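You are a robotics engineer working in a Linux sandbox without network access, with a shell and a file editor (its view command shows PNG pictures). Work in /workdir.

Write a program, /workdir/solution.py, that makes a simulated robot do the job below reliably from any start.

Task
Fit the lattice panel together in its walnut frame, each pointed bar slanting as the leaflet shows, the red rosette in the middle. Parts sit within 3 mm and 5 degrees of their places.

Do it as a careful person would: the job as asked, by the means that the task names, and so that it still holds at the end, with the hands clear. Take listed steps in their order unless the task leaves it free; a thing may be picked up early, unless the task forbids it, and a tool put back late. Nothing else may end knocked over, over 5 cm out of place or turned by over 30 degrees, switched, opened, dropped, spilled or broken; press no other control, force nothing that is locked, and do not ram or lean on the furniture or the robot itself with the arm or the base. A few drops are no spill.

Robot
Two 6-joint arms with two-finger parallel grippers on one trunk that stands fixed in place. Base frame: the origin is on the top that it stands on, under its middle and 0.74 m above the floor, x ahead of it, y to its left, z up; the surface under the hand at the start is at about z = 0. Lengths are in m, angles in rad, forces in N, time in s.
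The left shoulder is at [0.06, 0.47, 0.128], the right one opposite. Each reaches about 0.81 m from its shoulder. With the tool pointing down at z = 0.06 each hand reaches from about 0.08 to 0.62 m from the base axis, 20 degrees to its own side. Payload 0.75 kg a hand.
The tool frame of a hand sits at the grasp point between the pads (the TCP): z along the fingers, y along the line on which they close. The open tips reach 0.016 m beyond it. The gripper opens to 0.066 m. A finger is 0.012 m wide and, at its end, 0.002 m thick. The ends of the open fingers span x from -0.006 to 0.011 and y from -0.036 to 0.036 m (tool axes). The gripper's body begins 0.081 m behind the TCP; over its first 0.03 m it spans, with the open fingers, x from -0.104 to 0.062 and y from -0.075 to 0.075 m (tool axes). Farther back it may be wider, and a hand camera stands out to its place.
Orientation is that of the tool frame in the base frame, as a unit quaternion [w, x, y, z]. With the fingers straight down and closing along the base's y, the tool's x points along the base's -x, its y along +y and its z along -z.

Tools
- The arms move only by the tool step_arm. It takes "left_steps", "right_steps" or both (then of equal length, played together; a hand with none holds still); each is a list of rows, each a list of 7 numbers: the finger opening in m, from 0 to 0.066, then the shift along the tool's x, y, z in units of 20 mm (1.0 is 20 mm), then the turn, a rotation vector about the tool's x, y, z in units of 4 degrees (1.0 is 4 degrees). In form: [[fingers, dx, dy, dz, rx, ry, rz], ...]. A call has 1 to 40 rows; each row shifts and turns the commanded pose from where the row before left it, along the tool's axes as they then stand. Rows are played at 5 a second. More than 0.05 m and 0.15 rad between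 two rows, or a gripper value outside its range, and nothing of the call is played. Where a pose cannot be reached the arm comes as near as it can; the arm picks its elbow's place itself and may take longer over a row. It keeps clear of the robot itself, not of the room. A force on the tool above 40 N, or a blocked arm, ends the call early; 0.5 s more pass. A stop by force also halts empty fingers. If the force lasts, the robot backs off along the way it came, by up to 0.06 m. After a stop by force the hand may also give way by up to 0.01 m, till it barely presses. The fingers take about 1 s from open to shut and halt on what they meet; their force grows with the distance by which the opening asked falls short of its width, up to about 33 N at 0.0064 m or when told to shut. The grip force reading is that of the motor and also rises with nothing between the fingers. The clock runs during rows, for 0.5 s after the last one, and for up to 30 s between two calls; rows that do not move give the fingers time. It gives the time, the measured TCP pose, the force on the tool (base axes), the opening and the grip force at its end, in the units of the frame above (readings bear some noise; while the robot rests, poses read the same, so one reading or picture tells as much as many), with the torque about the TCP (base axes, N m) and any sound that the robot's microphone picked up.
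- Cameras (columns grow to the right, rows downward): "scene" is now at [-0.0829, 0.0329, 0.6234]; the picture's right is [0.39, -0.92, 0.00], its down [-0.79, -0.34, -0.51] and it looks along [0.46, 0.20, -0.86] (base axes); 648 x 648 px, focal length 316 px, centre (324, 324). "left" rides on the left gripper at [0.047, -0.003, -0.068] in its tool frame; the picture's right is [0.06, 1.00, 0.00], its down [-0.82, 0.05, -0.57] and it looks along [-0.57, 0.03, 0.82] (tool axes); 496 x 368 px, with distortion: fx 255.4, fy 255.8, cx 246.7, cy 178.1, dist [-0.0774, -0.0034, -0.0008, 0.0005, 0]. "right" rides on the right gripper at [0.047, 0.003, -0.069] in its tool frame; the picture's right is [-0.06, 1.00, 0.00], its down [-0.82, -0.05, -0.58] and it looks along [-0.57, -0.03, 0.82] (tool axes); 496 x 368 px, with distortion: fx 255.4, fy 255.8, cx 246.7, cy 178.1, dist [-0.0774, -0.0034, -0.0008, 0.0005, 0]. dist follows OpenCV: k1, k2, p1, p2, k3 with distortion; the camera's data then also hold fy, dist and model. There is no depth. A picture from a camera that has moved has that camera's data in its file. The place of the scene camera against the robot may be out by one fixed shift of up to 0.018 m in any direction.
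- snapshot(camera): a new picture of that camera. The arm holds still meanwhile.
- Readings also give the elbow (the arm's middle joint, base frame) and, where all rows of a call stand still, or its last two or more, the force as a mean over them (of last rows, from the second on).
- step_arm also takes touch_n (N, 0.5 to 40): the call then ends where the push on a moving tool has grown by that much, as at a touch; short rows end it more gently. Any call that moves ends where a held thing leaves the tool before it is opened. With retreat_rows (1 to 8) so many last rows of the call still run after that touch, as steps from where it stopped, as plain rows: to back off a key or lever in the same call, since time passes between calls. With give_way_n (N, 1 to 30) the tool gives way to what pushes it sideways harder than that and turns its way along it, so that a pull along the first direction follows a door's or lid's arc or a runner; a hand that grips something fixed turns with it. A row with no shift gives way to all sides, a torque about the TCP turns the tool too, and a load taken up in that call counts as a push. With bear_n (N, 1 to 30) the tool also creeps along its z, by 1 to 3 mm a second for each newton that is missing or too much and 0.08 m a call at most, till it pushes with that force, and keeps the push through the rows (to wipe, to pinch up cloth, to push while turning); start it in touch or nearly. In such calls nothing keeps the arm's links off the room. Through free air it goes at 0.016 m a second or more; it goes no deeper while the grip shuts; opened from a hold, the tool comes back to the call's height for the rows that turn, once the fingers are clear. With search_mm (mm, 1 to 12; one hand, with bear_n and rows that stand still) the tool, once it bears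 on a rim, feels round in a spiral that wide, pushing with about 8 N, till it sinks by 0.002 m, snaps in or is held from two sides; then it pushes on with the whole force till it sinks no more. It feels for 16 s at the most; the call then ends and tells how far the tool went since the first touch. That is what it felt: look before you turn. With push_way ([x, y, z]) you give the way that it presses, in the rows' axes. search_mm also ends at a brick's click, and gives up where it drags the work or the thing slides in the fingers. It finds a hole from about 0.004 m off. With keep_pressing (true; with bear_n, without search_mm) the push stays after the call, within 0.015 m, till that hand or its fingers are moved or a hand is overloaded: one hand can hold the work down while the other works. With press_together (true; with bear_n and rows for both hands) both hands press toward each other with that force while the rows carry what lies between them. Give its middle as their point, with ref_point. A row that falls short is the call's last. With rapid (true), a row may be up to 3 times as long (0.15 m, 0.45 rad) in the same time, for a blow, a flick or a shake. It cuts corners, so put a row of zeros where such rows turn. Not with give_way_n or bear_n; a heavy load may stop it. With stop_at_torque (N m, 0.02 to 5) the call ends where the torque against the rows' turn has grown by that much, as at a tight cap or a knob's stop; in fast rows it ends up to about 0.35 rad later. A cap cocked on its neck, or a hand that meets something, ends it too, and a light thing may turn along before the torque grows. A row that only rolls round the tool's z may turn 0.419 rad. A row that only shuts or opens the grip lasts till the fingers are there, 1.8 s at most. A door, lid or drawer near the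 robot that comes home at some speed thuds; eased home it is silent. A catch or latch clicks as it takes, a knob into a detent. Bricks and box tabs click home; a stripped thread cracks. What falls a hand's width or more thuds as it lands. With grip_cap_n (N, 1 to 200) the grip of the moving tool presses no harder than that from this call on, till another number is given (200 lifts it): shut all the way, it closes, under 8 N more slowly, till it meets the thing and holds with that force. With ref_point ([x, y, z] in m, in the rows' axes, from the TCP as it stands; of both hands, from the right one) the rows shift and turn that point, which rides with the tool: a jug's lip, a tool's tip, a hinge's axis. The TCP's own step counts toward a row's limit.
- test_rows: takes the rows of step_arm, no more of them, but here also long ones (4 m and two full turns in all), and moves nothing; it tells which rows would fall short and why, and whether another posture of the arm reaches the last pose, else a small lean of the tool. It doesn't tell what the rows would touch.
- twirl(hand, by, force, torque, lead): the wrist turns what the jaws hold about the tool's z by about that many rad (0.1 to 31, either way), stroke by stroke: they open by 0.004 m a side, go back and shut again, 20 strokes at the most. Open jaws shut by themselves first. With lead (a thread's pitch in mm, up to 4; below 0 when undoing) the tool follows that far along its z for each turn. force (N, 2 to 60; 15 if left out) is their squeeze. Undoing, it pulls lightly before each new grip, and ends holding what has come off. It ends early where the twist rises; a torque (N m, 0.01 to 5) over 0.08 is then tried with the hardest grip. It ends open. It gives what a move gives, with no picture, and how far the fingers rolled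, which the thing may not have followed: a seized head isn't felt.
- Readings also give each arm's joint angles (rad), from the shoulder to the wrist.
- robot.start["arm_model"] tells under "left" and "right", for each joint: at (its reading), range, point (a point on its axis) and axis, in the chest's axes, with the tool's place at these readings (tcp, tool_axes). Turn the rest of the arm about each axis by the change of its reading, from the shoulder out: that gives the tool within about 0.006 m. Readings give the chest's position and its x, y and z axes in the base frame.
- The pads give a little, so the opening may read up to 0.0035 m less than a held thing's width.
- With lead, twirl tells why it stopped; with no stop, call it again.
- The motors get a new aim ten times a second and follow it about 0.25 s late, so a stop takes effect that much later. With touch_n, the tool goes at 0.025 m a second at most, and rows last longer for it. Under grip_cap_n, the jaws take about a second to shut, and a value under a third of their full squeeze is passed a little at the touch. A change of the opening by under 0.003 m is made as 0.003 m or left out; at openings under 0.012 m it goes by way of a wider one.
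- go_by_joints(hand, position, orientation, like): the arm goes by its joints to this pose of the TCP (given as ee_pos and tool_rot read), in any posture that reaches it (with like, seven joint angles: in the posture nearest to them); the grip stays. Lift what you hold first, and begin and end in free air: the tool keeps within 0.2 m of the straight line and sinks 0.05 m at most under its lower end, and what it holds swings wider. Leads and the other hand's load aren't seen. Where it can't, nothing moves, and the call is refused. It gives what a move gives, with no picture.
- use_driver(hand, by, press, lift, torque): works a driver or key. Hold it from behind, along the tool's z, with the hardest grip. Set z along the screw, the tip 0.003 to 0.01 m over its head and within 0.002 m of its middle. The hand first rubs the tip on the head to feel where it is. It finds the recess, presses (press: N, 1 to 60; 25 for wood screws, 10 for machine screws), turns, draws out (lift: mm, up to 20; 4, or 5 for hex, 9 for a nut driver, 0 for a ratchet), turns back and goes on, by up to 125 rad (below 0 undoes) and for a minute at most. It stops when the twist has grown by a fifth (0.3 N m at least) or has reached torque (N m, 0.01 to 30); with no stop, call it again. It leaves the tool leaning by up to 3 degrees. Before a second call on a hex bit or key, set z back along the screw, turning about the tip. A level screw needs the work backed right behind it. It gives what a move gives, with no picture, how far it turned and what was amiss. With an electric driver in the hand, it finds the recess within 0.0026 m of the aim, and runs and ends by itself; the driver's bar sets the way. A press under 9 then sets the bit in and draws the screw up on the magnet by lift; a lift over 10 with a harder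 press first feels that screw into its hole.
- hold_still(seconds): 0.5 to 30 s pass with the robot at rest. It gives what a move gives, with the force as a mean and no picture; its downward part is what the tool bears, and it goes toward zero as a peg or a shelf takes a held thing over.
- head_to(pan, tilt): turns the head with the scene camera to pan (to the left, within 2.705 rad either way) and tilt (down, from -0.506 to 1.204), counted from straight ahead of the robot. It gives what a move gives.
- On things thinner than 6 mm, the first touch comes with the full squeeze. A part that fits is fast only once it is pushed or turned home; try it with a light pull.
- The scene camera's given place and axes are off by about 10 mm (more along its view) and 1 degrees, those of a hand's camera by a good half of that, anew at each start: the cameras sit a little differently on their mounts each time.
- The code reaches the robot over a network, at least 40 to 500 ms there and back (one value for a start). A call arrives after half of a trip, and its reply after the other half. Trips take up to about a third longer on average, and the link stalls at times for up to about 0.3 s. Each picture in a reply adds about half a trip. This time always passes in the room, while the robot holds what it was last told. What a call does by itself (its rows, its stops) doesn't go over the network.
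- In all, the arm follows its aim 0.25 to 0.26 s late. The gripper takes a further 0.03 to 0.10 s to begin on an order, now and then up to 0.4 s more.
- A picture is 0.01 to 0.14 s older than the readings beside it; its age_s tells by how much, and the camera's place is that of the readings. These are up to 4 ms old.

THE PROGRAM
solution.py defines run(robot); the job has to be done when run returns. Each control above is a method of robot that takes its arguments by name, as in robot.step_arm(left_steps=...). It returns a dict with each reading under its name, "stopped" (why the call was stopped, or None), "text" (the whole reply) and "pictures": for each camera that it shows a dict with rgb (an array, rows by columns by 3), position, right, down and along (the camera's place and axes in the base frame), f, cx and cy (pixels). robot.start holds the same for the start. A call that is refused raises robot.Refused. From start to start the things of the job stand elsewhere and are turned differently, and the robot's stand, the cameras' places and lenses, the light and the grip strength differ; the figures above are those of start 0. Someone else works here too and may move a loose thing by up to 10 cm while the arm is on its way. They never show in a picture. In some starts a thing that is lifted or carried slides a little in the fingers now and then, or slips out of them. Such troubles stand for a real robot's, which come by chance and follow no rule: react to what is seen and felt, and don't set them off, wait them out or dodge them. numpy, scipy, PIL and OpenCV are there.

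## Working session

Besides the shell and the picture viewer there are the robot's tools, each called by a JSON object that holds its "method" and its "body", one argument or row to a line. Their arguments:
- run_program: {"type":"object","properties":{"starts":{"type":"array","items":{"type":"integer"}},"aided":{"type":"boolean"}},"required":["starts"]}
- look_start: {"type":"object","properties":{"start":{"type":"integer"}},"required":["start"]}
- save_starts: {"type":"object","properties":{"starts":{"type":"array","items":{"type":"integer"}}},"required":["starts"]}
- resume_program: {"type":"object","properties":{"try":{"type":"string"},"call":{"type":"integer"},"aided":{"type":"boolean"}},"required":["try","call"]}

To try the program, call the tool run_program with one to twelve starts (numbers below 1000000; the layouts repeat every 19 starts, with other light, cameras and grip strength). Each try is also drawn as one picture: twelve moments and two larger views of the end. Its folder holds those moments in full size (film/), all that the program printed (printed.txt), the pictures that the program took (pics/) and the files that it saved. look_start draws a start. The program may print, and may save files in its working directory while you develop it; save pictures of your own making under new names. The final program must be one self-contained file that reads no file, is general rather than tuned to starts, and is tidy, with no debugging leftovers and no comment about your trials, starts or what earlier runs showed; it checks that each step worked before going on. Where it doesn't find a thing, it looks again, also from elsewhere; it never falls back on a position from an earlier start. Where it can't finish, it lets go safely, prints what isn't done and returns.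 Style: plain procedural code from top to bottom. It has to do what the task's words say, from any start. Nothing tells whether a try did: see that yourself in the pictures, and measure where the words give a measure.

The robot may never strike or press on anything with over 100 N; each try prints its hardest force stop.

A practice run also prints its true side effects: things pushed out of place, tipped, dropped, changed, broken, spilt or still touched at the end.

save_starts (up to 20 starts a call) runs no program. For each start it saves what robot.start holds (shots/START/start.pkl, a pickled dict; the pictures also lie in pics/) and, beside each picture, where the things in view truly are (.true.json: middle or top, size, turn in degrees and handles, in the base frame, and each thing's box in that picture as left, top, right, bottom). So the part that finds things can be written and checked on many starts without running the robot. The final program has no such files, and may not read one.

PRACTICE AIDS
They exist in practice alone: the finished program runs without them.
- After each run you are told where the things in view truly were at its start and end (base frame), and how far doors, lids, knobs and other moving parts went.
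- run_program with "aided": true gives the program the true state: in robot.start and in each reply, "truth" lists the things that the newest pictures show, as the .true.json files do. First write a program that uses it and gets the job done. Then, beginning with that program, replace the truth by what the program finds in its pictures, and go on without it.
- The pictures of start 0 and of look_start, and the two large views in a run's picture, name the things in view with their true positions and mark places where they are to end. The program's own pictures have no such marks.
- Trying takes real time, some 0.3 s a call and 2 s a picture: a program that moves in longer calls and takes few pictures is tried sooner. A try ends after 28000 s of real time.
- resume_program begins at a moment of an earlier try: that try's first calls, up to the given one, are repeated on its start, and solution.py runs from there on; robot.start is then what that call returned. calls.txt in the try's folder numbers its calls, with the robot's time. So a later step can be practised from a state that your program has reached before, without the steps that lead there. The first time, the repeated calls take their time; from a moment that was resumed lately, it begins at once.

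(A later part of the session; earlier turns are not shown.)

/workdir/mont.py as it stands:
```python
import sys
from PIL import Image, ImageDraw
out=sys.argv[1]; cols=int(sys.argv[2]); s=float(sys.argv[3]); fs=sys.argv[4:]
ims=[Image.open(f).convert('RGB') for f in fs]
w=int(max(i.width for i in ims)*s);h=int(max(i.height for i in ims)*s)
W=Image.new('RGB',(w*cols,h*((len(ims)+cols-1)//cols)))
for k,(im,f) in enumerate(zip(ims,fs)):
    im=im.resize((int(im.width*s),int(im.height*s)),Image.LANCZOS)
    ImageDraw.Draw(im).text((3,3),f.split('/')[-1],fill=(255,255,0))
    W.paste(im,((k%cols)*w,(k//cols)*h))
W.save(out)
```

```bash
cd /workdir; cat src/e_plan.py src/f_see.py
```

```text
# ---------------------------------------------------------------- choosing grasps

PITCHES = np.radians([0, 12, -12, 23, -23, 33, -33])
ROLLS = np.radians([0, 10, -10, 20, -20])
# per sort: where the fingertips take hold, along it and above its middle, their opening, and its tilt on entering the frame
HOLDS = dict(strip=(0.07, -0.004, 0.026, 0.06), bar=(0, -0.004, 0.026, 0.12), rosette=(0, 0.002, OPEN, 0.17),
             flat_strip=(0, -0.0035, 0.036, 0), flat_bar=(0.026, -0.0035, 0.036, 0))
# per sort: how far its feet lie from its middle, along it and below it
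FEET = dict(strip=(0.0965, 0.009), bar=(0.039, 0.009), rosette=(0.0195, 0.013))
TIP = placed([0.0035, 0, 0.016])


def grasp(sort, pitch, roll=0.0):
    """The tool's pose in a part's own axes; the camera is over the part's +x end."""
    along, height, opening, _ = HOLDS[sort]
    height += 0.005 * abs(np.sin(pitch)) + (0.5 if sort == 'rosette' else 0.25) * opening * abs(np.sin(roll))
    return placed([along, 0, height], turn([roll, 0, 0]) @ turn([0, pitch, 0]) @ DOWN) @ inv(TIP)


def is_flat(part):
    return part['kind'].startswith('flat')


def headings(sort, T, ways):
    """The poses that are the same as T for a part of this sort; a round one is given in so many ways."""
    n = ways if sort == 'rosette' else 2
    return np.array([T @ flat(0, 0, 0, 2 * np.pi * k / n) for k in range(n)])


def panel_height(job, P):
    """How high the frame and the parts in it stand at each of these points."""
    origin = np.r_[job['frame'][:2, 3], 3.0]
    down = P.reshape(-1, 3) - origin
    down /= np.linalg.norm(down, axis=1)[:, None]
    return np.maximum(origin[2] + down[:, 2] * cast(panel(job, job['frame']), origin, down)[0], 0).reshape(P.shape[:-1])


def picking(job, arm, part):
    """The strain of picking a part up, for each pitch of the tool; and the best heading and roll for each."""
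    sort = SORT[part['kind']]
    poses = headings(sort, part['T'], 16)
    rolls = ROLLS[:1] if sort == 'rosette' else ROLLS
    Ts = poses[:, None, None] @ np.array([[grasp(sort, pitch, roll) for pitch in PITCHES] for roll in rolls])
    span = HOLDS[sort][2] / 2
    room = free_room(job, carried(Ts, [(x, y, 0.005) for x in (-0.005, 0.012) for y in (-span - 0.005, span + 0.005)]), part).min(-1)
    tips = carried(Ts, [(x, y, 0.016) for x in (-0.003, 0.009) for y in (-span - 0.003, -span, span, span + 0.003)])
    blocked = (panel_height(job, tips) - tips[..., 2]).max(-1)
    cost = strain(job, arm, Ts) + 8 * np.abs(rolls)[:, None] + np.clip(0.004 - room, 0, 0.012) / 0.001 + np.maximum(blocked, 0) / 0.002
    cost = cost.reshape(-1, len(PITCHES)) + np.where((PITCHES < 0) & is_flat(part), np.inf, 0)
    return cost.min(0), [(poses[k // len(rolls)], rolls[k % len(rolls)]) for k in cost.argmin(0)]


def entering(job, arm, place, grasps):
    """The strain of fitting a part into its place, by heading and grasp; and the headings."""
    sort = SORT[place['kind']]
    poses = headings(sort, place['T'], 4)
    stages = np.array([leaning(sort, -0.002, 0, 0.018, 0, 0), leaning(sort, 0.002, 0, 0, HOLDS[sort][3], 0)])
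    return strain(job, arm, (job['frame'] @ poses)[None, :, None] @ stages[:, None, None] @ grasps).max(0), poses


def leaning(sort, back, side, sink, tilt, swing):
    """A part's pose against its seat: the foot of its leading end drawn back, aside and sunk below the strips' tops,
    and the rest tilted up and swung about that foot."""
    length, half = FEET[sort]
    return placed([length - back, side, 0.018 - half - sink], turn([0, 0, swing]) @ turn([0, tilt, 0])) @ placed([-length, 0, half])


def resting_spots(job, part):
    """Poses on the free table where a part could be set down to be gripped anew, and the strain for lack of room at each."""
    sort = SORT[part['kind']]
    _, length, width, height = OUTLINES[sort]
    along = HOLDS[sort][0]
    spots = np.array([flat(x, y, height / 2, yaw) for x in np.arange(0.13, 0.5, 0.025) for y in np.arange(-0.3, 0.31, 0.025)
                      for yaw in np.arange(6) * np.pi / 6])
    reach = 0.036 if sort == 'rosette' else 0.018
    P = carried(spots, [(x, 0, 0) for x in np.linspace(-length, length, 9)] + [(x, y, 0) for x in (-along, along) for y in (-reach, reach)])
    room = np.min([free_room(job, P, part), easel_distance(job['easels'], P) - 0.01, on_map(job['clutter'], P)], axis=0).min(-1)
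    return spots[room > 0.012], np.maximum(0.03 - room[room > 0.012], 0) / 0.005


def handing_on(job, part, place, arm, grasps):
    """For each grasp, the least strain of setting the part down where some arm can take it on to the place, and that pose."""
    sort = SORT[part['kind']]
    spots, cramped = resting_spots(job, part)
    if not len(spots):
        return np.full(len(grasps), np.inf), [None] * len(grasps)
    spots = np.stack([spots, spots @ flat(0, 0, 0, np.pi)])
    later = np.array([grasp(sort, pitch) for pitch in PITCHES])
    onward = np.full(spots.shape[1], 1000.0)
    for other in job['arms'].values():
        fitting = entering(job, other, place, later)[0].min(0) + 4 * np.abs(PITCHES)
        onward = np.minimum(onward, (strain(job, other, spots[:, :, None] @ later).min(0) + fitting).min(-1))
    cost = (strain(job, arm, spots[:, :, None] @ grasps) + (onward + cramped)[:, None]).reshape(-1, len(grasps))
    return cost.min(0), spots.reshape(-1, 4, 4)[cost.argmin(0)]


def on_frame(job, part):
    length = OUTLINES[SORT[part['kind']]][1]
    return footprint_distance('frame', job['frame'], apply(part['T'], [(x, 0, 0) for x in (-length, 0, length)])).min() < -0.005


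def next_move(job, places):
    """Which loose part to take next, with which arm and pitch, and for which of the places; None if no part can be reached.
    A part that lies on the frame comes first, and one that lies on its side last."""
    kind = places[0]['kind']
    parts = [p for p in job['parts'] if p['kind'] in (kind, SORT[kind], 'flat_' + SORT[kind]) and p['misses'] < 6]
    parts = [p for p in parts if on_frame(job, p)][:1] or [p for p in parts if not is_flat(p)] or parts
    arms = list(job['arms'].values())
    if not parts:
        return None
    grasps = np.array([grasp(SORT[kind], pitch) for pitch in PITCHES])
    picks = np.array([[picking(job, arm, part)[0] + 4 * np.abs(PITCHES) + 0.5 * arm['parked'] + 5 * part['misses']
                       for arm in arms] for part in parts])
    fits = np.array([[entering(job, arm, place, grasps)[0].min(0) for arm in arms] for place in places])
    direct = picks[:, None] + fits[None]
    cost = np.minimum(direct.min((2, 3)), 12 + np.minimum(picks.min((1, 2))[:, None] + fits.min((1, 2)), 1000))
    for i, j in sorted(zip(*linear_sum_assignment(cost)), key=lambda pair: cost[pair]):
        ways, place = picks[i] if is_flat(parts[i]) else direct[i, j], places[j]
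        if ways.min() > cost[i, j]:
            relayed = np.array([pick + handing_on(job, parts[i], place, arm, grasps)[0] for pick, arm in zip(picks[i], arms)])
            if relayed.min() + 4 < ways.min():
                ways = relayed
        if ways.min() < 1000:
            a, p = np.unravel_index(ways.argmin(), ways.shape)
            note('move', parts[i]['kind'], parts[i]['T'][:3, 3] * 1e3, '->', place['T'][:2, 3] * 1e3, arms[a]['hand'], 'pitch %.0f' % np.degrees(PITCHES[p]), 'cost %.1f direct %.1f' % (ways.min(), direct[i, j].min()))  #D
            return dict(part=parts[i], arm=arms[a], pitch=p, place=place, direct=ways.min() == direct[i, j].min())
    return None


# ---------------------------------------------------------------- looking closely

PAD = np.array([0.003, 0, 0.010])
# how far a part may be from where it is expected: just gripped, held, slid in the fingers, seated, let go, standing, fallen
FRESH = np.array([0.0015, 0.0015, 0.001, 0.015, 0.01, 0.012])
STEADY = np.array([0.0004, 0.0002, 0.0002, 0.002, 0.015, 0.002])
SLID = np.array([0.004, 0.0005, 0.004, 0.005, 0.08, 0.005])
SEATED = np.array([0.0004, 0.0004, 0.0002, 0.01, 0.002, 0.004])
RELEASED = np.array([0.0007, 0.0007, 0.003, 0.02, 0.03, 0.01])
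STANDING = np.array([0.008, 0.004, 0.003, 0.012, 0.012, 0.06])
FALLEN = np.array([0.008, 0.005, 0.005, 0.15, 0.12, 0.08])
SLIDES = [(0, 0), (0, -0.07), (0, 0.07), (0.005, 0), (0, -0.15), (0, 0.15), (0.01, 0)] + [(0, a * s) for a in (0.25, 0.4, 0.6, 0.85) for s in (-1, 1)]


def panel(job, T):
    """The frame at T and the parts in it, as bodies to be fitted."""
    return [dict(shape=SHAPES['frame'], T=T, sigma=np.array([0.004, 0.004, 0.002, 0.006, 0.006, 0.02]))] + [
        dict(shape=SHAPES[p['kind']], T=T @ p['T'], sigma=SEATED, rides=True, place=p) for p in job['places'] if p['done']]


def fixed(bodies):
    return [dict(shape=b['shape'], T=b['T']) for b in bodies]


def see_panel(job, view, others=()):
    """Fits the frame and the parts in it to the view, from its last pose or from anywhere near it. The bodies, or None."""
    best, support = None, 0
    for attempt in range(3):
        near = level(job['seen'], job['seen'][2, 3])
        if attempt == 2:
            for _, T in find_things(view, 'frame', near[:2, 3], 0.11, 0.003, 0.2)[:1]:
                near = T @ quarter_turn(T, near)
        bodies = panel(job, near)
        e = fit(view, bodies + fixed(others), (24, 16, 10, 6, 3, 2) if attempt else (12, 6, 3, 2))  #D
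        fit(view, bodies + fixed(others), (24, 16, 10, 6, 3, 2) if attempt else (12, 6, 3, 2))  #F
        share = sum(b['met'] for b in bodies) / (sum(b['shown'] for b in bodies) + 3)
        if attempt == 0:  #D
            DBG['panel'] = e, '%.2f %.0f' % (share, sum(b['met'] for b in bodies))  #D
        if share > support and bodies[0]['met'] > 10:
            best, support = bodies, share
            DBG['panel'] = e, '%.2f %.0f' % (share, sum(b['met'] for b in bodies)) + '*' * attempt  #D
        if support > 0.72:
            break
    if support < 0.55:
        note('NO PANEL', DBG['panel'][1])  #D
        save('nopanel', view, DBG['panel'][0])  #D
        return None
    job['seen'] = best[0]['T']
    if np.linalg.norm(job['seen'][:2, 3] - job['frame'][:2, 3]) > 0.015:
        note('FRAME MOVED', mm(gap(job['frame'], job['seen'])))  #D
        job['home'] = job['seen'][:2, 3]
    job['frame'] = level(job['seen'])
    return best


def fitted(view, kind, T, sigma, others=(), held=False):
    """A part of this kind, fitted to the view from the pose T on."""
    body = dict(shape=SHAPES[kind], kind=kind, T=T, sigma=sigma * [1, 1, 1, 1, 1, kind != 'rosette'], held=held)
    body['e'] = fit(view, [body, *others], (6, 3, 2) if sigma is RELEASED else (12, 6, 3, 2, 2))  #D
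    fit(view, [body, *others], (6, 3, 2) if sigma is RELEASED else (12, 6, 3, 2, 2))  #F
    return body


def merit(body):
    return body['met'] / (body['shown'] + 4)


def seated(view, bodies, place):
    """The vote of a view of the panel on a place: 1 if a part sits there, -1 if none does, -3 if one stands proud, 0 if it can't tell."""
    seat = bodies[0]['T'] @ place['T']
    body = fitted(view, place['kind'], seat, RELEASED, fixed(b for b in bodies if b.get('place') is not place))
    if body['shown'] < 7:
        DBG['seated'].append('.')  #D
        return 0
    off, length = twist_of(inv(seat) @ body['T']), FEET[SORT[place['kind']]][0]
    ends = np.array([[0, 0, 1, 0, -length, 0], [0, 0, 1, 0, length, 0]])
    proud = (ends @ off - 2 * np.sqrt(np.diag(ends @ body['cov'] @ ends.T))).max()
    DBG['seated'].append('%.2f/%.0f/%.1f' % (body['support'], body['shown'], proud * 1e3) if body['support'] > 0.4 else '-')  #D
    return -1 if body['support'] < 0.58 or np.abs(off[:2]).max() > 0.003 else -3 if proud > 0.0023 else 1


def without(view, bodies):
    """The view with these bodies blanked out, and with walnut taken for ground."""
    blank = np.zeros_like(view['fingers'])
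    for body in bodies:
        uv = np.clip(pixels(view, apply(body['T'], body['shape']['points'])), -2000, 2000)
        cv2.fillConvexPoly(blank, cv2.convexHull(uv.astype(np.int32)), 1)
    likely = view['likely'] * (1 - cv2.dilate(blank, np.ones((5, 5), np.uint8)))[..., None]
    likely[..., MAT] += likely[..., WALNUT]
    likely[..., WALNUT] = 0
    return dict(view, likely=likely)


def find_fallen(job, view, family, near, half, but=None):
    """The best fit of an unlisted part that stands or lies, level or aslant, on the table or on the panel; None if there is none."""
    length = OUTLINES[family][1]
    bodies = fixed(see_panel(job, view) or []) if footprint_distance('frame', job['frame'], np.r_[near, 0]) < length + half else []
    bare = without(view, bodies[1:] + [dict(shape=SHAPES[p['kind']], T=p['T']) for p in job['parts'] if p is not but])
    slope = 0.008 / length
    leans = [(0, 0), (0, slope), (0, -slope), (0.3, 0), (-0.3, 0)]
    fits = [fitted(view, kind, T @ twist([0, 0, 0, *lean, 0]), FALLEN, bodies)
            for kind in (family, 'flat_' + family) if kind in SHAPES for base in ((0, 0.007, 0.015, 0.023) if bodies else (0, 0.008))
            for _, T in find_things(bare, kind, near, half, 0.002, 0.25, base)[:1] for lean in leans]
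    best = max(fits, key=merit, default=None)
    if best:  #D
        note('fallen', best['kind'], best['T'][:3, 3] * 1e3, 'yaw %.0f' % np.degrees(yaw_of(best['T'])), 'lean', np.degrees(turn_of(level(best['T'])[:3, :3].T @ best['T'][:3, :3]))[:2], 'support %.2f met %.0f' % (best['support'], best['met']), 'n', DBG['n'] + 1, true_part(family, best['T']))  #D
    save('fallen', view, best and best['e'])  #D
    return best if best and best['support'] > 0.68 and best['met'] > 10 else None


def notch_side(view, T):
    """Above 0 if a strip's notches are on top, below 0 if they are underneath: how much darker it is there than next to them."""
    near = np.sign(apply(inv(T), view['T'][:3, 3])[1])
    xs = np.array([-0.032, 0.032])[:, None] + np.r_[-0.003:0.003:5j, -0.015, -0.012, 0.012, 0.015]
    darker = []
    for y, z in ((-0.002, 0.009), (0.004, -0.005)):
        uv = pixels(view, apply(T, np.stack(np.broadcast_arrays(xs, near * y, z), -1)))
        light = np.log(sample(view['rgb'], uv)[..., 0] + 8)
        in_sight = (sample(1 - view['fingers'][..., None], uv) > 0).all((1, 2))
        darker.append((np.minimum(light[:, 5:7].mean(1), light[:, 7:].mean(1)) - light[:, :5].mean(1))[in_sight].max(initial=0))
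    note('notch %.2f %.2f' % tuple(darker), [t['tilt'] for t in truth('maple') if np.linalg.norm(t['centre'][:2] - T[:2, 3]) < 0.02])  #D
    return darker[0] - darker[1]


def locate(job, arm, part, half):
    """Looks at a loose part from close by and corrects its pose and kind. False if it isn't there."""
    view = look(job, arm)
    sort, family, near = SORT[part['kind']], FAMILY[part['kind']], part['T'][:2, 3]
    found = [T for _, T in find_things(view, sort, near, half, 0.0015, 0.4) if footprint_distance('frame', job['frame'], T[:3, 3]) > 0]
    best = None
    for T in sorted(found, key=lambda T: np.linalg.norm(T[:2, 3] - near))[:2]:
        shifts = (0, 0.006, -0.006) if family == 'strip' else (0,)
        body = max((fitted(view, part['kind'], T @ placed([x, 0, 0]), STANDING) for x in shifts), key=merit)
        note('locate', part['kind'], mm(gap(part['T'], body['T'])), 'support %.2f met %.0f' % (body['support'], body['met']))  #D
        save('locate', view, body['e'])  #D
        if body['support'] > 0.6 and body['met'] > 8:
            best = body
            break
    if best is None or best['support'] < 0.8:
        other = find_fallen(job, view, family, near, max(half, 0.02), part)
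        if other and (best is None or merit(other) > merit(best) + 0.07):
            best = other
    if best is None:
        return False
    part['T'] = level(best['T'], best['T'][2, 3]) if best['T'][2, 2] > np.cos(0.04) else best['T']
    if SORT[best['kind']] != sort:
        part['kind'] = best['kind']
    side = notch_side(view, best['T']) if part['kind'] == 'strip' else 0
    if abs(side) > 0.25:
        part['kind'] = 'lower' if side > 0 else 'upper'
    return True


def held_body(arm, held, sigma):
    return dict(shape=SHAPES[arm['kind']], T=tool(arm) @ held, held=True, pivot=apply(inv(held), PAD),
                sigma=sigma * [1, 1, 1, 1, 1, arm['kind'] != 'rosette'])


def see_held(arm, view, sigma, others=()):
    """Fits the held part to the view, also where it has slid or swung in the fingers, and takes note. False if it isn't seen."""
    best = held_body(arm, arm['held'], sigma)
    e = fit(view, [best, *others], (5, 3, 2) if sigma is STEADY else (16, 8, 4, 2, 2))  #D
    fit(view, [best, *others], (5, 3, 2) if sigma is STEADY else (16, 8, 4, 2, 2))  #F
    first = best['support']  #D
    usual, needed = arm['support'] if sigma is STEADY else 0.85, best['support'] + 0.05
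    for down, swing_by in SLIDES:
        if best['support'] > (usual - 0.05 if abs(swing_by) < 0.2 else 0.65):
            break
        body = held_body(arm, placed(PAD + [0, 0, down], turn([0, swing_by, 0])) @ placed(-PAD) @ arm['held'], SLID)
        e2 = fit(view, [body, *others], (12, 6, 3, 2))  #D
        fit(view, [body, *others], (12, 6, 3, 2))  #F
        if body['support'] > max(best['support'], needed) and body['met'] > 8:
            best = body
            e = e2  #D
    DBG['held'] = e, 'slid %s %.2f %.2f %.0f' % (mm(twist_of(inv(tool(arm) @ arm['held']) @ best['T'])), first, best['support'], best['met'])  #D
    if best['support'] < 0.45:
        return False
    arm.update(held=inv(tool(arm)) @ best['T'], support=max(best['support'], usual - 0.03 if sigma is STEADY else 0))
    arm['load'] = apply(arm['held'], SHAPES[arm['kind']]['points'][::25])
    return True


def inspect(job):
    """Looks at the panel from three sides and marks the places in which a part sits. Gives the views that showed it."""
    arm = min(job['arms'].values(), key=lambda arm: abs(arm['points'][1, 1] - job['frame'][1, 3]))
    views, votes = [], np.zeros(len(job['places']))
    for bearing in (-1.4, 0, 1.4):
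        view = look(job, arm) if travel(job, arm, viewpoint(job, arm, bearing, 0.11, 0.12, 0), OPEN) else None
        bodies = view and see_panel(job, view)
        if bodies:
            views.append(view)
            DBG['seated'] = []  #D
            votes += [seated(view, bodies, place) for place in job['places']]
            note('inspect', *DBG['seated'])  #D
            save('inspect', view, DBG['panel'][0])  #D
    for place, vote in zip(job['places'], votes):
        place['done'] = vote > 0 or (place['done'] and vote == 0)
    return views


def search(job, family, effort):
    """Looks for parts of this family all over the table and on the panel; with more effort it is less choosy and uses the hands' cameras too."""
    views = survey(job, effort > 1)
    for kind in (family, 'flat_' + family):
        for T in parts_in(job, views, kind, 0.52 - 0.06 * effort) if kind in SHAPES else []:
            if on_map(job['clutter'], table_grid(T[:2, 3], 0.016, 0.016)).min() > -0.015:
                add_part(job, kind, T)
    strays = [find_fallen(job, view, family, job['frame'][:2, 3], 0.12) for view in inspect(job)]
    stray = max((body for body in strays if body), key=merit, default=None)
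    if stray:
        add_part(job, stray['kind'], stray['T'])
    note('search', effort, [(p['kind'], *(p['T'][:3, 3] * 1e3).astype(int).tolist()) for p in job['parts'] if FAMILY[p['kind']] == family], [int(p['done']) for p in job['places']])  #D
```

```bash
cd /workdir; cat src/g_place.py
```

```text
# ---------------------------------------------------------------- picking up and setting down

WIDTHS = dict(strip=(0.004, 0.0105), bar=(0.004, 0.0105), rosette=(0.047, 0.058), flat_strip=(0.014, 0.0205), flat_bar=(0.014, 0.0205))


def backed(T, distance):
    return T @ placed([0, 0, -distance])


def hold_on(job, move):
    """The tool's pose for gripping the move's part where it now lies; None if it is out of reach."""
    cost, ways = picking(job, move['arm'], move['part'])
    T, roll = ways[move['pitch']]
    return T @ grasp(SORT[move['part']['kind']], PITCHES[move['pitch']], roll) if np.isfinite(cost[move['pitch']]) else None


def holding(arm):
    return arm['opening'] == 0 and WIDTHS[SORT[arm['kind']]][0] < arm['width'] < WIDTHS[SORT[arm['kind']]][1]


def let_go(job, arm, back=0.015):
    grip(job, arm, min(arm['width'] + (0.008 if arm['kind'] == 'rosette' else 0.013), OPEN), 2)
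    arm['load'] = NOTHING
    glide(job, arm, [backed(tool(arm), back)], pace=back / 3)
    glide(job, arm, [raised(tool(arm), 0.035)], OPEN)


def approach(job, move):
    """Brings the open hand over the move's part, by sight. The pose for gripping it, or None."""
    arm, part = move['arm'], move['part']
    wanted = part['kind'] if is_flat(part) else move['place']['kind']
    over = backed(hold_on(job, move), 0.06)
    if part['kind'] == 'strip':
        sides = np.array([over @ placed([0, y * (-1) ** part['misses'], 0]) for y in (0.05, -0.05, 0.03, -0.03, 0)])
        over = sides[(strain(job, arm, sides) + [0, 1, 2, 3, 9]).argmin()]
    if not travel(job, arm, over, OPEN):
        return None
    if not locate(job, arm, part, 0.04):
        job['parts'] = [p for p in job['parts'] if p is not part]
        return None
    opening = HOLDS[SORT[wanted]][2]
    for looks in range(5):
        if part['kind'] != wanted:
            part['misses'] -= part['kind'] in ('lower', 'upper')
            break
        T = hold_on(job, move)
        if T is None:
            break
        error = gap(tool(arm), backed(T, 0.03))
        if looks and np.linalg.norm(error * [1, 1, 1, 0.1, 0.1, 0.1]) < 0.006:
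            return T
        far = np.linalg.norm(error[3:]) > 0.3
        moved = travel(job, arm, backed(T, 0.03), opening) if far else glide(job, arm, [backed(T, 0.03)], opening)
        if not moved or not locate(job, arm, part, 0.012):
            break
    return None


def fetch(job, move):
    """Finds the move's part, grips and lifts it. False if the hand is empty afterwards."""
    arm, part = move['arm'], move['part']
    part['misses'] += 1
    T = approach(job, move)
    if T is None:
        return False
    if not glide(job, arm, [backed(T, 0.02), T], pace=0.007) or not (settle(job, arm, T, 0.002, 2) or part['misses'] > 2):
        note('BLOCKED', mm(gap(tool(arm), T)))  #D
        glide(job, arm, [backed(T, 0.04)])
        return False
    note('at grasp', mm(gap(tool(arm), T)), DBG['reply'][arm['hand'] + '_wrist_force'])  #D
    T = tool(arm)
    grip(job, arm, 0.0)
    arm.update(kind=part['kind'], held=inv(grasp(SORT[part['kind']], PITCHES[move['pitch']])))
    note('width %.1f' % (arm['width'] * 1e3))  #D
    if not holding(arm):
        let_go(job, arm)
        return False
    glide(job, arm, [raised(T, 0.03)], pace=0.008)
    view = look(job, arm)
    if holding(arm) and see_held(arm, view, FRESH):
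        note('held', DBG['held'][1], 'width %.1f' % (arm['width'] * 1e3))  #D
        save('held', view, DBG['held'][0])  #D
        job['parts'] = [p for p in job['parts'] if p is not part]
        return True
    note('NOT HELD', arm['width'], DBG.get('held', 'xx')[1])  #D
    save('notheld', view)  #D
    if holding(arm):
        glide(job, arm, [T], pace=0.008)
        let_go(job, arm)
    return False


def set_down(job, arm, place):
    """Stands the held part on the free table, within reach for its way to the place. False if it ended anywhere else."""
    note('SET DOWN')  #D
    see_held(arm, look(job, arm), STEADY)
    for hold in (inv(arm['held']), grasp(SORT[arm['kind']], 0)):
        cost, spots = handing_on(job, arm, place, arm, hold[None])
        T = spots[0] @ hold if np.isfinite(cost[0]) else None
        if T is not None and holding(arm) and travel(job, arm, raised(T, 0.035)) and holding(arm):
            glide(job, arm, [raised(T, 0.006)], pace=0.008)
            glide(job, arm, [raised(T, -0.003)], pace=0.002)
            if holding(arm):
                add_part(job, arm['kind'], spots[0])
                let_go(job, arm)
                return True
    if holding(arm):
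        P = apply(tool(arm), arm['load'])
        glide(job, arm, [raised(tool(arm), (panel_height(job, P) - P[:, 2]).max() - 0.003)], pace=0.004)
        let_go(job, arm)
    return False


def meeting(job, giver, taker, sides, hold):
    """Where to hold a part that was picked up from its side so that the other hand can take it upright, from one of these sides:
    its pose, and the turn from that to upright. None if the hands can't meet."""
    best = np.inf, None
    across = taker['points'][1] - giver['points'][1]
    for side in sides:
        upright = flat(0, 0, 0, np.pi) @ twist([0, 0, 0, side * np.pi / 2, 0, 0])
        poses = np.array([flat(x, y, 0.14, yaw) for x in (0.25, 0.3, 0.35) for y in (0, -0.08, 0.08) for yaw in np.arange(12) * np.pi / 6])
        poses = poses @ twist([0, 0, 0, side * np.pi / 4, 0, 0])
        taking = poses @ upright @ hold
        facing = (poses @ upright)[:, :3, 2] @ across / np.linalg.norm(across)
        cost = strain(job, giver, poses @ inv(giver['held'])) + strain(job, taker, taking) + strain(job, taker, backed(taking, 0.1))
        cost = np.where(facing > 0.5, cost - 10 * facing, np.inf)
        if cost.min() < best[0]:
            best = cost.min(), (poses[cost.argmin()], upright)
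    return best[1]


def hand_over(job, giver, kind):
    """Passes a part that was picked up from its side to the other hand, which takes it upright. The arm that has it afterwards."""
    taker = next(arm for arm in job['arms'].values() if arm is not giver)
    hold, sides = grasp(SORT[kind], np.radians(23)), (1, -1)
    if SORT[kind] == 'strip':
        view = look(job, giver)
        notches = [[(x, y, 0.004) for x in (-0.034, -0.032, -0.03, 0.03, 0.032, 0.034)] for y in (0.005, -0.005)]
        light = sample(view['rgb'], pixels(view, apply(tool(giver) @ giver['held'], notches))).mean((1, 2))
        sides = (1,) if (light[0] < light[1]) == (kind == 'lower') else (-1,)
        note('notches', light, sides)  #D
    plan = meeting(job, giver, taker, sides, hold)
    note('HAND OVER', plan and (plan[0][:3, 3], np.degrees(yaw_of(plan[0]))))  #D
    if plan is None or not travel(job, giver, plan[0] @ inv(giver['held'])) or not holding(giver):
        return giver
    see_held(giver, look(job, giver), STEADY)
    T = tool(giver) @ giver['held'] @ plan[1]
    if not swing(job, taker, backed(T @ hold, 0.1), HOLDS[SORT[kind]][2]):
        return giver
    for distance in (0.06, 0.03, 0.03):
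        glide(job, taker, [backed(T @ hold, distance)])
        view = look(job, taker)
        shifts = [(x, y, 0) for x in (0, -0.007, 0.007) for y in (0, -0.007, 0.007)]
        body = max((fitted(view, kind, T @ placed(shift), STANDING * [1, 1, 1.5, 3, 3, 0.6], held=True) for shift in shifts), key=merit)
        note('  offered', mm(twist_of(inv(T) @ body['T'])), 'support %.2f met %.0f' % (body['support'], body['met']), mm(gap(tool(taker), backed(T @ hold, distance))), 'n', DBG['n'] + 1)  #D
        save('offered', view, body['e'])  #D
        if body['support'] < 0.5 or not holding(giver):
            break
        T = body['T']
    else:
        if glide(job, taker, [backed(T @ hold, 0.02), T @ hold], pace=0.007) and settle(job, taker, T @ hold, 0.002, 2):
            grip(job, taker, 0.0)
            taker.update(kind=kind, held=inv(hold))
            note('  taken', taker['width'], giver['width'])  #D
            if holding(taker):
                let_go(job, giver, 0.08)
                see_held(taker, look(job, taker), FRESH)
                note('  held', DBG['held'][1])  #D
                return taker
            grip(job, taker, HOLDS[SORT[kind]][2], 2)
    glide(job, taker, [backed(tool(taker), 0.08)])
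    return giver


# ---------------------------------------------------------------- fitting

# per sort: how far the leading foot is drawn back for entering
BACK = dict(strip=0.002, bar=0.003, rosette=0.003)
# per sort: the tilt that keeps the leading foot in while the trailing one still feels for its place
LAST_TILT = dict(strip=0.035, bar=0.08, rosette=0.06)


def feet(job, arm, seat):
    """How far the leading and the trailing foot of the held part lie from where they belong, in the seat's axes."""
    length, half = FEET[SORT[arm['kind']]]
    points = np.array([[length, 0, -half], [-length, 0, -half]])
    return apply(inv(job['seen'] @ seat) @ tool(arm) @ arm['held'], points) - points


def watch(job, arm, seat):
    """Looks at the held part and the panel. Gives how far the part's feet are off, or None if either isn't seen."""
    if not holding(arm):
        return None
    view = look(job, arm)
    was = job['seen']  #D
    bodies = see_panel(job, view, [held_body(arm, arm['held'], STEADY)])
    if not see_held(arm, view, STEADY, fixed(bodies or [])) or bodies is None:
        note('NOT SEEN', DBG['held'][1])  #D
        save('lost', view, DBG['held'][0])  #D
        return None
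    off = feet(job, arm, seat)
    save('watch', view, DBG['panel'][0], DBG['held'][0])  #D
    note('   feet', off[0] * 1e3, off[1] * 1e3, DBG['held'][1], 'frame', mm(twist_of(inv(was) @ job['seen']))[[0, 1, 2, 5]], DBG['panel'][1], 'n', DBG['n'], true_feet(job, arm, seat))  #D
    return off


def pose_for(job, arm, seat, *lean):
    return job['seen'] @ seat @ leaning(SORT[arm['kind']], *lean) @ inv(arm['held'])


def feel(job, arm, seat, leans, pace=0.002):
    """Takes the held part through these poses against its seat and looks where its feet got to."""
    moved = glide(job, arm, [pose_for(job, arm, seat, *lean) for lean in leans], pace=pace)
    return watch(job, arm, seat) if moved else None


def sweep(n, cycles):
    """Shares of a way, each with a swing to and fro that dies down at the end."""
    t = np.arange(1, n + 1) / n
    return zip(t, np.sin(2 * np.pi * cycles * t) * np.minimum(1, 3 * (1 - t)))


def lead_in(job, arm, seat):
    """Lowers the tilted part until its leading foot is in. Where its feet then are, or None."""
    sort = SORT[arm['kind']]
    back, tilt = BACK[sort], HOLDS[sort][3]
    note('  hover')  #D
    for _ in range(4):
        off = feel(job, arm, seat, [(back, 0, -0.006, tilt, 0)], 0.008)
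        if off is None:
            return None
        if (np.abs(off[0] - [-back, 0, 0.024]) < [0.0015, 0.0015, 0.0035]).all():
            break
    note('  lead')  #D
    if sort == 'strip':
        off = feel(job, arm, seat, [(back, 0, 0.002, tilt, 0)] + [(back, 0.0017 * w, 0.003 + 0.006 * t, tilt + 0.03 * t, 0) for t, w in sweep(24, 2)])
    else:
        off = feel(job, arm, seat, [(back, 0, 0.009, tilt, 0)])
    if off is not None and off[0, 2] > 0.0128:
        note('  lead again')  #D
        off = feel(job, arm, seat, [(back + 0.001, 0.0022 * w, 0.008 + 0.003 * t, tilt + 0.03, 0) for t, w in sweep(20, 2)])
    return off if off is not None and off[0, 2] < 0.0135 else None


def trail_in(job, arm, seat, off, width, push):
    """Pushes the leading foot home and lowers the trailing one, which feels from side to side. Where the feet then are, or None."""
    sort = SORT[arm['kind']]
    length, tilt = 2 * FEET[sort][0], LAST_TILT[sort]
    sink = np.clip(0.018 - off[0, 2], 0.007, 0.009)
    poised = np.arcsin((sink + 0.003) / length)
    note('  home')  #D
    for extra in (0, 0.0015):
        off = feel(job, arm, seat, [(sink * poised - 0.0022 - extra, 0, sink, poised, 0)], 0.0015)
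        if off is None or off[0, 2] > 0.0145:
            return None
        if off[0, 0] > -0.0004 - sink * poised:
            break
    note('  trail')  #D
    side = np.clip(off[0, 1], -0.0005, 0.0005)
    leans = []
    for t, w in sweep(30, 2.5):
        lowered = min(1.4 * t, 1)
        deep, steep = sink + (0.012 - sink) * t, poised + (tilt - poised) * lowered
        leans.append((deep * steep - push, side, deep, steep, width * w / length))
    return feel(job, arm, seat, leans + [(0.016 * tilt - push / 2, side, 0.016, tilt, 0)])


def push_down(job, arm, seat, sink):
    """Levels the part and sinks it, where it now lies between the walls."""
    middle = np.clip(feet(job, arm, seat).mean(0), -0.0005, 0.0005)
    return glide(job, arm, [pose_for(job, arm, seat, -middle[0], middle[1], sink, 0, 0)], pace=0.002)


def enter(job, arm, seat):
    """One go at putting the held part in, its leading foot first. True if both feet are in."""
    off = lead_in(job, arm, seat)
    for width, push in ((0.0017, 0.002), (0.0025, 0.003), (0.0032, 0.004)):
        if off is None or off[0, 2] > 0.0145:
            return False
        off = trail_in(job, arm, seat, off, width, push)
        if off is not None and off[:, 2].max() < 0.0148:
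            note('  down')  #D
            off = watch(job, arm, seat) if push_down(job, arm, seat, 0.015) else None
            if off is not None and off[:, 2].max() < 0.0125:
                return True
    return False


def bring_back(job, arm, seat):
    """The frame creeps as parts are pushed home; draws it back by the part that is now in it."""
    drift = job['frame'][:2, 3] - job['home']
    if np.linalg.norm(drift) > 0.015:
        note('  back', drift * 1e3)  #D
        before = tool(arm)
        glide(job, arm, [placed([*(-drift * 0.012 / np.linalg.norm(drift)), 0]) @ before], pace=0.002)
        job['seen'] = placed([*gap(before, tool(arm))[:2], 0]) @ job['seen']
        watch(job, arm, seat)


def insert(job, arm, place):
    """Fits the held part into its place, lets go of it and checks that it sits there. If it won't go in, the hand keeps it."""
    sort = SORT[arm['kind']]
    job['seen'], blind = job['frame'], 0
    for attempt in range(6):
        cost, seats = entering(job, arm, place, inv(arm['held'])[None])
        seat = seats[cost.argmin()]
        above = pose_for(job, arm, seat, BACK[sort], 0, -0.022, HOLDS[sort][3], 0)
        far = np.linalg.norm(gap(tool(arm), above) * [1, 1, 0, 0.06, 0.06, 0.06]) > 0.02
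        if attempt == 0 and sabotage(job, arm, above):  #D
            return  #D
        if not np.isfinite(cost.min()) or not holding(arm) or (far and not travel(job, arm, above)):
            return
        if watch(job, arm, seat) is None:
            blind += 1
            if blind > 2 or not holding(arm):
                return
            survey(job)
        elif np.abs(feet(job, arm, seat)[:, :2]).max() < 0.015 and enter(job, arm, seat):
            break
        else:
            note('  RETRY')  #D
            glide(job, arm, [raised(tool(arm), max(0.04 - feet(job, arm, seat)[:, 2].min(), 0))], pace=0.005)
    else:
        return
    bring_back(job, arm, seat)
    bottom = 0.0025 if sort == 'rosette' else 0
    for extra in (0.0015, 0.005, 0.009):
        off = watch(job, arm, seat) if push_down(job, arm, seat, 0.018 - bottom + extra) else None
        if off is None or off[:, 2].max() < bottom + 0.003:
            break
    note('  release', feet(job, arm, seat)[:, 2] * 1e3)  #D
    let_go(job, arm)
    view = look(job, arm)
    place['done'] = True
    bodies = see_panel(job, view)
    DBG['seated'] = []  #D
    place['done'] = bodies is not None and seated(view, bodies, place) > 0
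    save('after', view, DBG['panel'][0])  #D
    note('  after', 'ok' if place['done'] else 'UNSEATED', *DBG['seated'], 'drift', (job['frame'][:2, 3] - job['home']) * 1e3)  #D


# ---------------------------------------------------------------- the job

def bring(job, move):
    """Takes a part one step on: into its place, or to where it can be gripped better. False if it went astray."""
    arm, place = move['arm'], move['place']
    if not fetch(job, move):
        return True
    if is_flat(arm):
        arm = hand_over(job, arm, place['kind'])
    elif move['direct']:
        insert(job, arm, place)
    safe = place['done'] or (holding(arm) and set_down(job, arm, place))
    arm['load'] = NOTHING
    return safe


def assemble(job):
    """Fills the places in the leaflet's order, and ends with a look at the whole panel."""
    effort = 0
    for _ in range(70):
        if all(place['done'] for place in job['places']):
            inspect(job)
        empty = [place for place in job['places'] if not place['done']]
        if not empty:
            return
        kind = empty[0]['kind']
        move = next_move(job, [place for place in empty if place['kind'] == kind])
        if move is None:
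            if effort > 3:
                return
            search(job, SORT[kind], effort)
            effort += 1
        elif not bring(job, move):
            note('LOST', move['arm']['width'])  #D
            search(job, SORT[kind], 0)
        elif move['place']['done']:
            effort = 0


def run(robot):
    robot = Spy(robot)  #D
    job = dict(robot=robot, arms={hand: make_arm(robot.start, hand) for hand in ('left', 'right')}, fixes=[np.eye(4)] * len(PANS),
               easels=find_easels([make_view(robot.start['pictures']['scene'])]), places=[], parts=[])
    DBG['job'] = job  #D
    views = get_bearings(job)
    slants = read_leaflet(job, views) if views else None
    if views is None:
        print('Not done: the walnut frame was not found for certain, so no part was fitted.')
    elif slants is None:
        print('Not done: the leaflet could not be read, so no part was fitted.')
    else:
        job['places'] = list_places(slants)
        take_stock(job, views)
        note('stock', [p['kind'] for p in job['parts']])  #D
        guard(assemble, job)  #D
        assemble(job)  #F
        names = dict(lower='lower strip', upper='upper strip', rosette='rosette', bar='pointed bar')
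        missing = [names[place['kind']] for place in job['places'] if not place['done']]
        print('Not done; still not in place: %s.' % ', '.join(missing) if missing else 'The panel is complete.')
    note('done', [int(p['done']) for p in job['places']])  #D
    for arm in job['arms'].values():
        park(job, arm)
    dump(job)  #D
```

```bash
cd /workdir; cat src/x_debug.py build.py brief.py; cat runs/017_start206/notes.txt; ls runs/017_start206 | head -50
```

```text
import os, pickle, sys, time
np.set_printoptions(precision=1, suppress=True, linewidth=190)
START = int(os.getcwd().split('start')[-1]) if 'start' in os.getcwd() else 0
LOG = []
DBG = dict(truth=None, time=0, n=0, reply=None, follows=[], lines=[], seated=[], looks=[], drops=0)


def draw(view, *es, s=2):
    im = cv2.resize(view['rgb'].astype(np.uint8), None, fx=s, fy=s, interpolation=cv2.INTER_CUBIC)
    for e in [e for e in es if e is not None]:
        for uv, f, g, h in zip(e['uv'], e['found'], e['good'], e['hidden']):
            cv2.circle(im, tuple(int(round(v)) for v in (uv + 0.5) * s - 0.5), s // 2, (0, 255, 0) if g else (0, 0, 255) if h else (255, 0, 0) if f else (255, 0, 255), -1)
    return im


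def note(*a):
    DBG['lines'].append(' '.join(str(x) for x in ("%4.0f" % DBG["time"], *a)))
    if 'start' in os.getcwd():
        open('notes.txt', 'a').write(DBG['lines'][-1] + '\n')
    else:
        print(DBG['lines'][-1])


def save(name, view, *es):
    DBG['n'] += 1
    cv2.imwrite('d%03d_%s.jpg' % (DBG['n'], name), draw(view, *es)[..., ::-1], [cv2.IMWRITE_JPEG_QUALITY, 80])


def guard(f, job):
    import traceback
    try:
        f(job)
    except Exception:
        print('CRASH', traceback.format_exc())


def mm(d):
    return np.r_[np.asarray(d[:3]) * 1e3, np.degrees(d[3:])]


def truth(name):
    return [t for t in DBG['truth'] or [] if name in t['name']]


class Spy:
    def __init__(self, robot):
        self.robot, self.start, self.Refused = robot, robot.start, robot.Refused
        DBG['truth'] = robot.start.get('truth')

    def __getattr__(self, name):
        def call(**kw):
            r = getattr(self.robot, name)(**kw)
            if r.get('truth'):
                DBG['truth'] = r['truth']
            if 'time' in r:
                DBG['time'] = r['time']
            if name == 'step_arm':
                DBG['reply'] = r
                extra = [l for l in r['text'].split('\n') if not l.startswith(('time', 'left_', 'right_', 'chest', 'head', 'left joints', 'right joints', 'truth', 'stops so far'))]
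                if r['stopped'] or extra:
                    note('STOP' if r['stopped'] else 'note', r['stopped'], [x[:200] for x in extra[:3]])
            LOG.append((name, kw, r))
            return r
        return call


def true_feet(job, arm, seat):
    fr = truth('lattice frame')
    ps = truth(dict(strip='maple', bar='oak bar', rosette='rosette')[SORT[arm['kind']]])
    if not fr or not ps:
        return ''
    F = flat(*fr[0]['centre'][:2], 0, np.radians(fr[0]['yaw']))
    F = F @ quarter_turn(F, job['frame'])
    c = (tool(arm) @ arm['held'])[:3, 3]
    p = min(ps, key=lambda t: np.linalg.norm(t['centre'] - c))
    return 'true %s tilt %s' % (apply(inv(F @ seat), p['centre']) * 1e3, p['tilt'])


def true_part(family, T):
    ps = truth(dict(strip='maple', bar='oak bar', rosette='rosette')[family])
    if not ps:
        return ''
    p = min(ps, key=lambda t: np.linalg.norm(t['centre'] - T[:3, 3]))
    return 'true %s yaw %s tilt %s' % (np.array(p['centre']) * 1e3, p['yaw'], p['tilt'])


RNG = np.random.default_rng(START)


def sabotage(job, arm, above):
    if not 200 <= START < 300 or DBG['drops'] >= 4 or RNG.random() > dict(strip=0.3, rosette=0.35, bar=0.3)[SORT[arm['kind']]]:
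        return False
    DBG['drops'] += 1
    for _ in range(30):
        T = between(tool(arm), above, RNG.uniform(0.1, 1)) if RNG.random() < 0.6 else placed([*RNG.uniform(-0.03, 0.03, 2), 0]) @ above
        T[2, 3] = RNG.uniform(0.062, 0.085)
        T = T @ twist([0, 0, 0, RNG.choice([0, 0.1, 0.45, -0.45]), 0, RNG.uniform(-0.5, 0.5)])
        if np.isfinite(strain(job, arm, T[None])[0]):
            break
    travel(job, arm, T)
    grip(job, arm, min(arm['width'] + 0.008, OPEN), 2)
    grip(job, arm, 0.0)
    note('DROP', arm['kind'], (T @ arm['held'])[:3, 3] * 1e3, 'frame', job['frame'][:2, 3] * 1e3)
    return True


plain_look = look


def look(job, arm):
    import copy
    view = plain_look(job, arm)
    f = sys._getframe(1)
    DBG['looks'].append(dict(call=len(LOG) - 1, caller=f.f_code.co_name, T=view['T'], tool=tool(arm), time=DBG['time'], n=DBG['n'], seat=f.f_locals.get('seat'),
                             part=copy.deepcopy(f.f_locals.get('part')), arm={k: copy.deepcopy(x) for k, x in arm.items() if k != 'sightings'},
                             job=copy.deepcopy({k: job.get(k) for k in ('frame', 'seen', 'places', 'parts', 'home')})))
    return view


def dump(job):
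    if os.environ.get('X') is None and 'start' in os.getcwd():
        job['robot'].head_to(pan=float(np.arctan2(job['frame'][1, 3], job['frame'][0, 3])), tilt=1.0)
        job['robot'].snapshot(camera='scene')
    pickle.dump(DBG['looks'], open('looks.pkl', 'wb'))
    count = lambda w: sum(w in l for l in DBG['lines'])
    print({w: count(w) for w in ('RETRY', 'lead again', ' trail', 'STOP', 'DROP', 'LOST', 'SET DOWN', 'HAND OVER', 'BLOCKED', 'UNSEATED', 'NOT SEEN', 'NO PANEL', 'NOT HELD', 'FRAME MOVED', 'REFUSED', 'search', ' back') if count(w)}, 'cpu %.0f' % time.process_time())
    pickle.dump((job['robot'].start, LOG, {k: v for k, v in job.items() if k != 'robot'}), open('log.pkl', 'wb'))
    pickle.dump(DBG['follows'], open('follows.pkl', 'wb'))
import sys, re
final = len(sys.argv) > 1 and sys.argv[1] == 'final'
names = 'a_vision b_find c_arm d_survey e_plan f_see g_place'.split() + ([] if final else ['x_debug'])
s = ''.join(open('src/%s.py' % f).read() for f in names)
drop = '#D' if final else '#F'
s = ''.join(l.replace('  #F', '') for l in s.splitlines(True) if not l.rstrip().endswith(drop))
open(sys.argv[2] if len(sys.argv) > 2 else 'solution.py', 'w').write(s)
compile(s, 'solution.py', 'exec')
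import sys,re
for l in open(sys.argv[1]):
    l=l.rstrip()
    if not l or 'adjust' in l or 'locate' in l or 'notch' in l or 'width' in l and 'held' not in l or 'at grasp' in l: continue
    m=re.match(r'\s*(\d+)\s+feet (\[.*?\]) (\[.*?\]) slid (\[.*?\]) (\S+) (\S+) \S+ frame (\[.*?\]) (\S+ \S+) n (\d+) ?(.*)',l)
    if m:
        f=lambda s:[float(x) for x in s.strip('[]').split()]
        a,b,sl=f(m[2]),f(m[3]),f(m[4])
        t=re.search(r'\[(.*?)\] tilt (\d+)',m[10])
        print('%s  L %.1f %.1f %.1f  T %.1f %.1f  p %.1f s %s n%s %s'%(m[1],*a,b[1],b[2],sl[4],m[6],m[9],'true '+' '.join(t[1].split())+' '+t[2] if t else ''))
    elif 'after' in l: print(l[:12],l[l.index('drift'):])
    else: print(l[:110])
 228 done []
calls.txt
d001_noframe.jpg
d002_noframe.jpg
d003_noframe.jpg
d004_noframe.jpg
d005_noframe.jpg
d006_noframe.jpg
d007_noframe.jpg
d008_noframe.jpg
d009_noframe.jpg
d010_noframe.jpg
d011_noframe.jpg
d012_noframe.jpg
d013_noframe.jpg
d014_noframe.jpg
d015_noframe.jpg
d016_noframe.jpg
d017_noframe.jpg
d018_noframe.jpg
d019_noframe.jpg
d020_noframe.jpg
d021_noframe.jpg
d022_noframe.jpg
d023_noframe.jpg
d024_noframe.jpg
d025_noframe.jpg
d026_noframe.jpg
d027_noframe.jpg
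d028_noframe.jpg
d029_noframe.jpg
d030_noframe.jpg
d031_noframe.jpg
d032_noframe.jpg
d033_noframe.jpg
d034_noframe.jpg
d035_noframe.jpg
film
film.png
follows.pkl
log.pkl
looks.pkl
notes.txt
pics
printed.txt
solution.py
```

```bash
cd /workdir; python3 mont.py v/m.png 3 0.55 runs/017_start206/d00[1-6]_noframe.jpg; ls runs/017_start206/pics | head -30; cat runs/017_start206/printed.txt
```

```text
000_left.json
000_left.png
000_right.json
000_right.png
000_scene.json
000_scene.png
005_scene.json
005_scene.png
007_scene.json
007_scene.png
009_scene.json
009_scene.png
012_left.json
012_left.png
014_left.json
014_left.png
017_left.json
017_left.png
020_left.json
020_left.png
022_left.json
022_left.png
025_left.json
025_left.png
028_left.json
028_left.png
032_scene.json
032_scene.png
034_scene.json
034_scene.png
Not done: the walnut frame was not found for certain, so no part was fitted.
{} cpu 20
```

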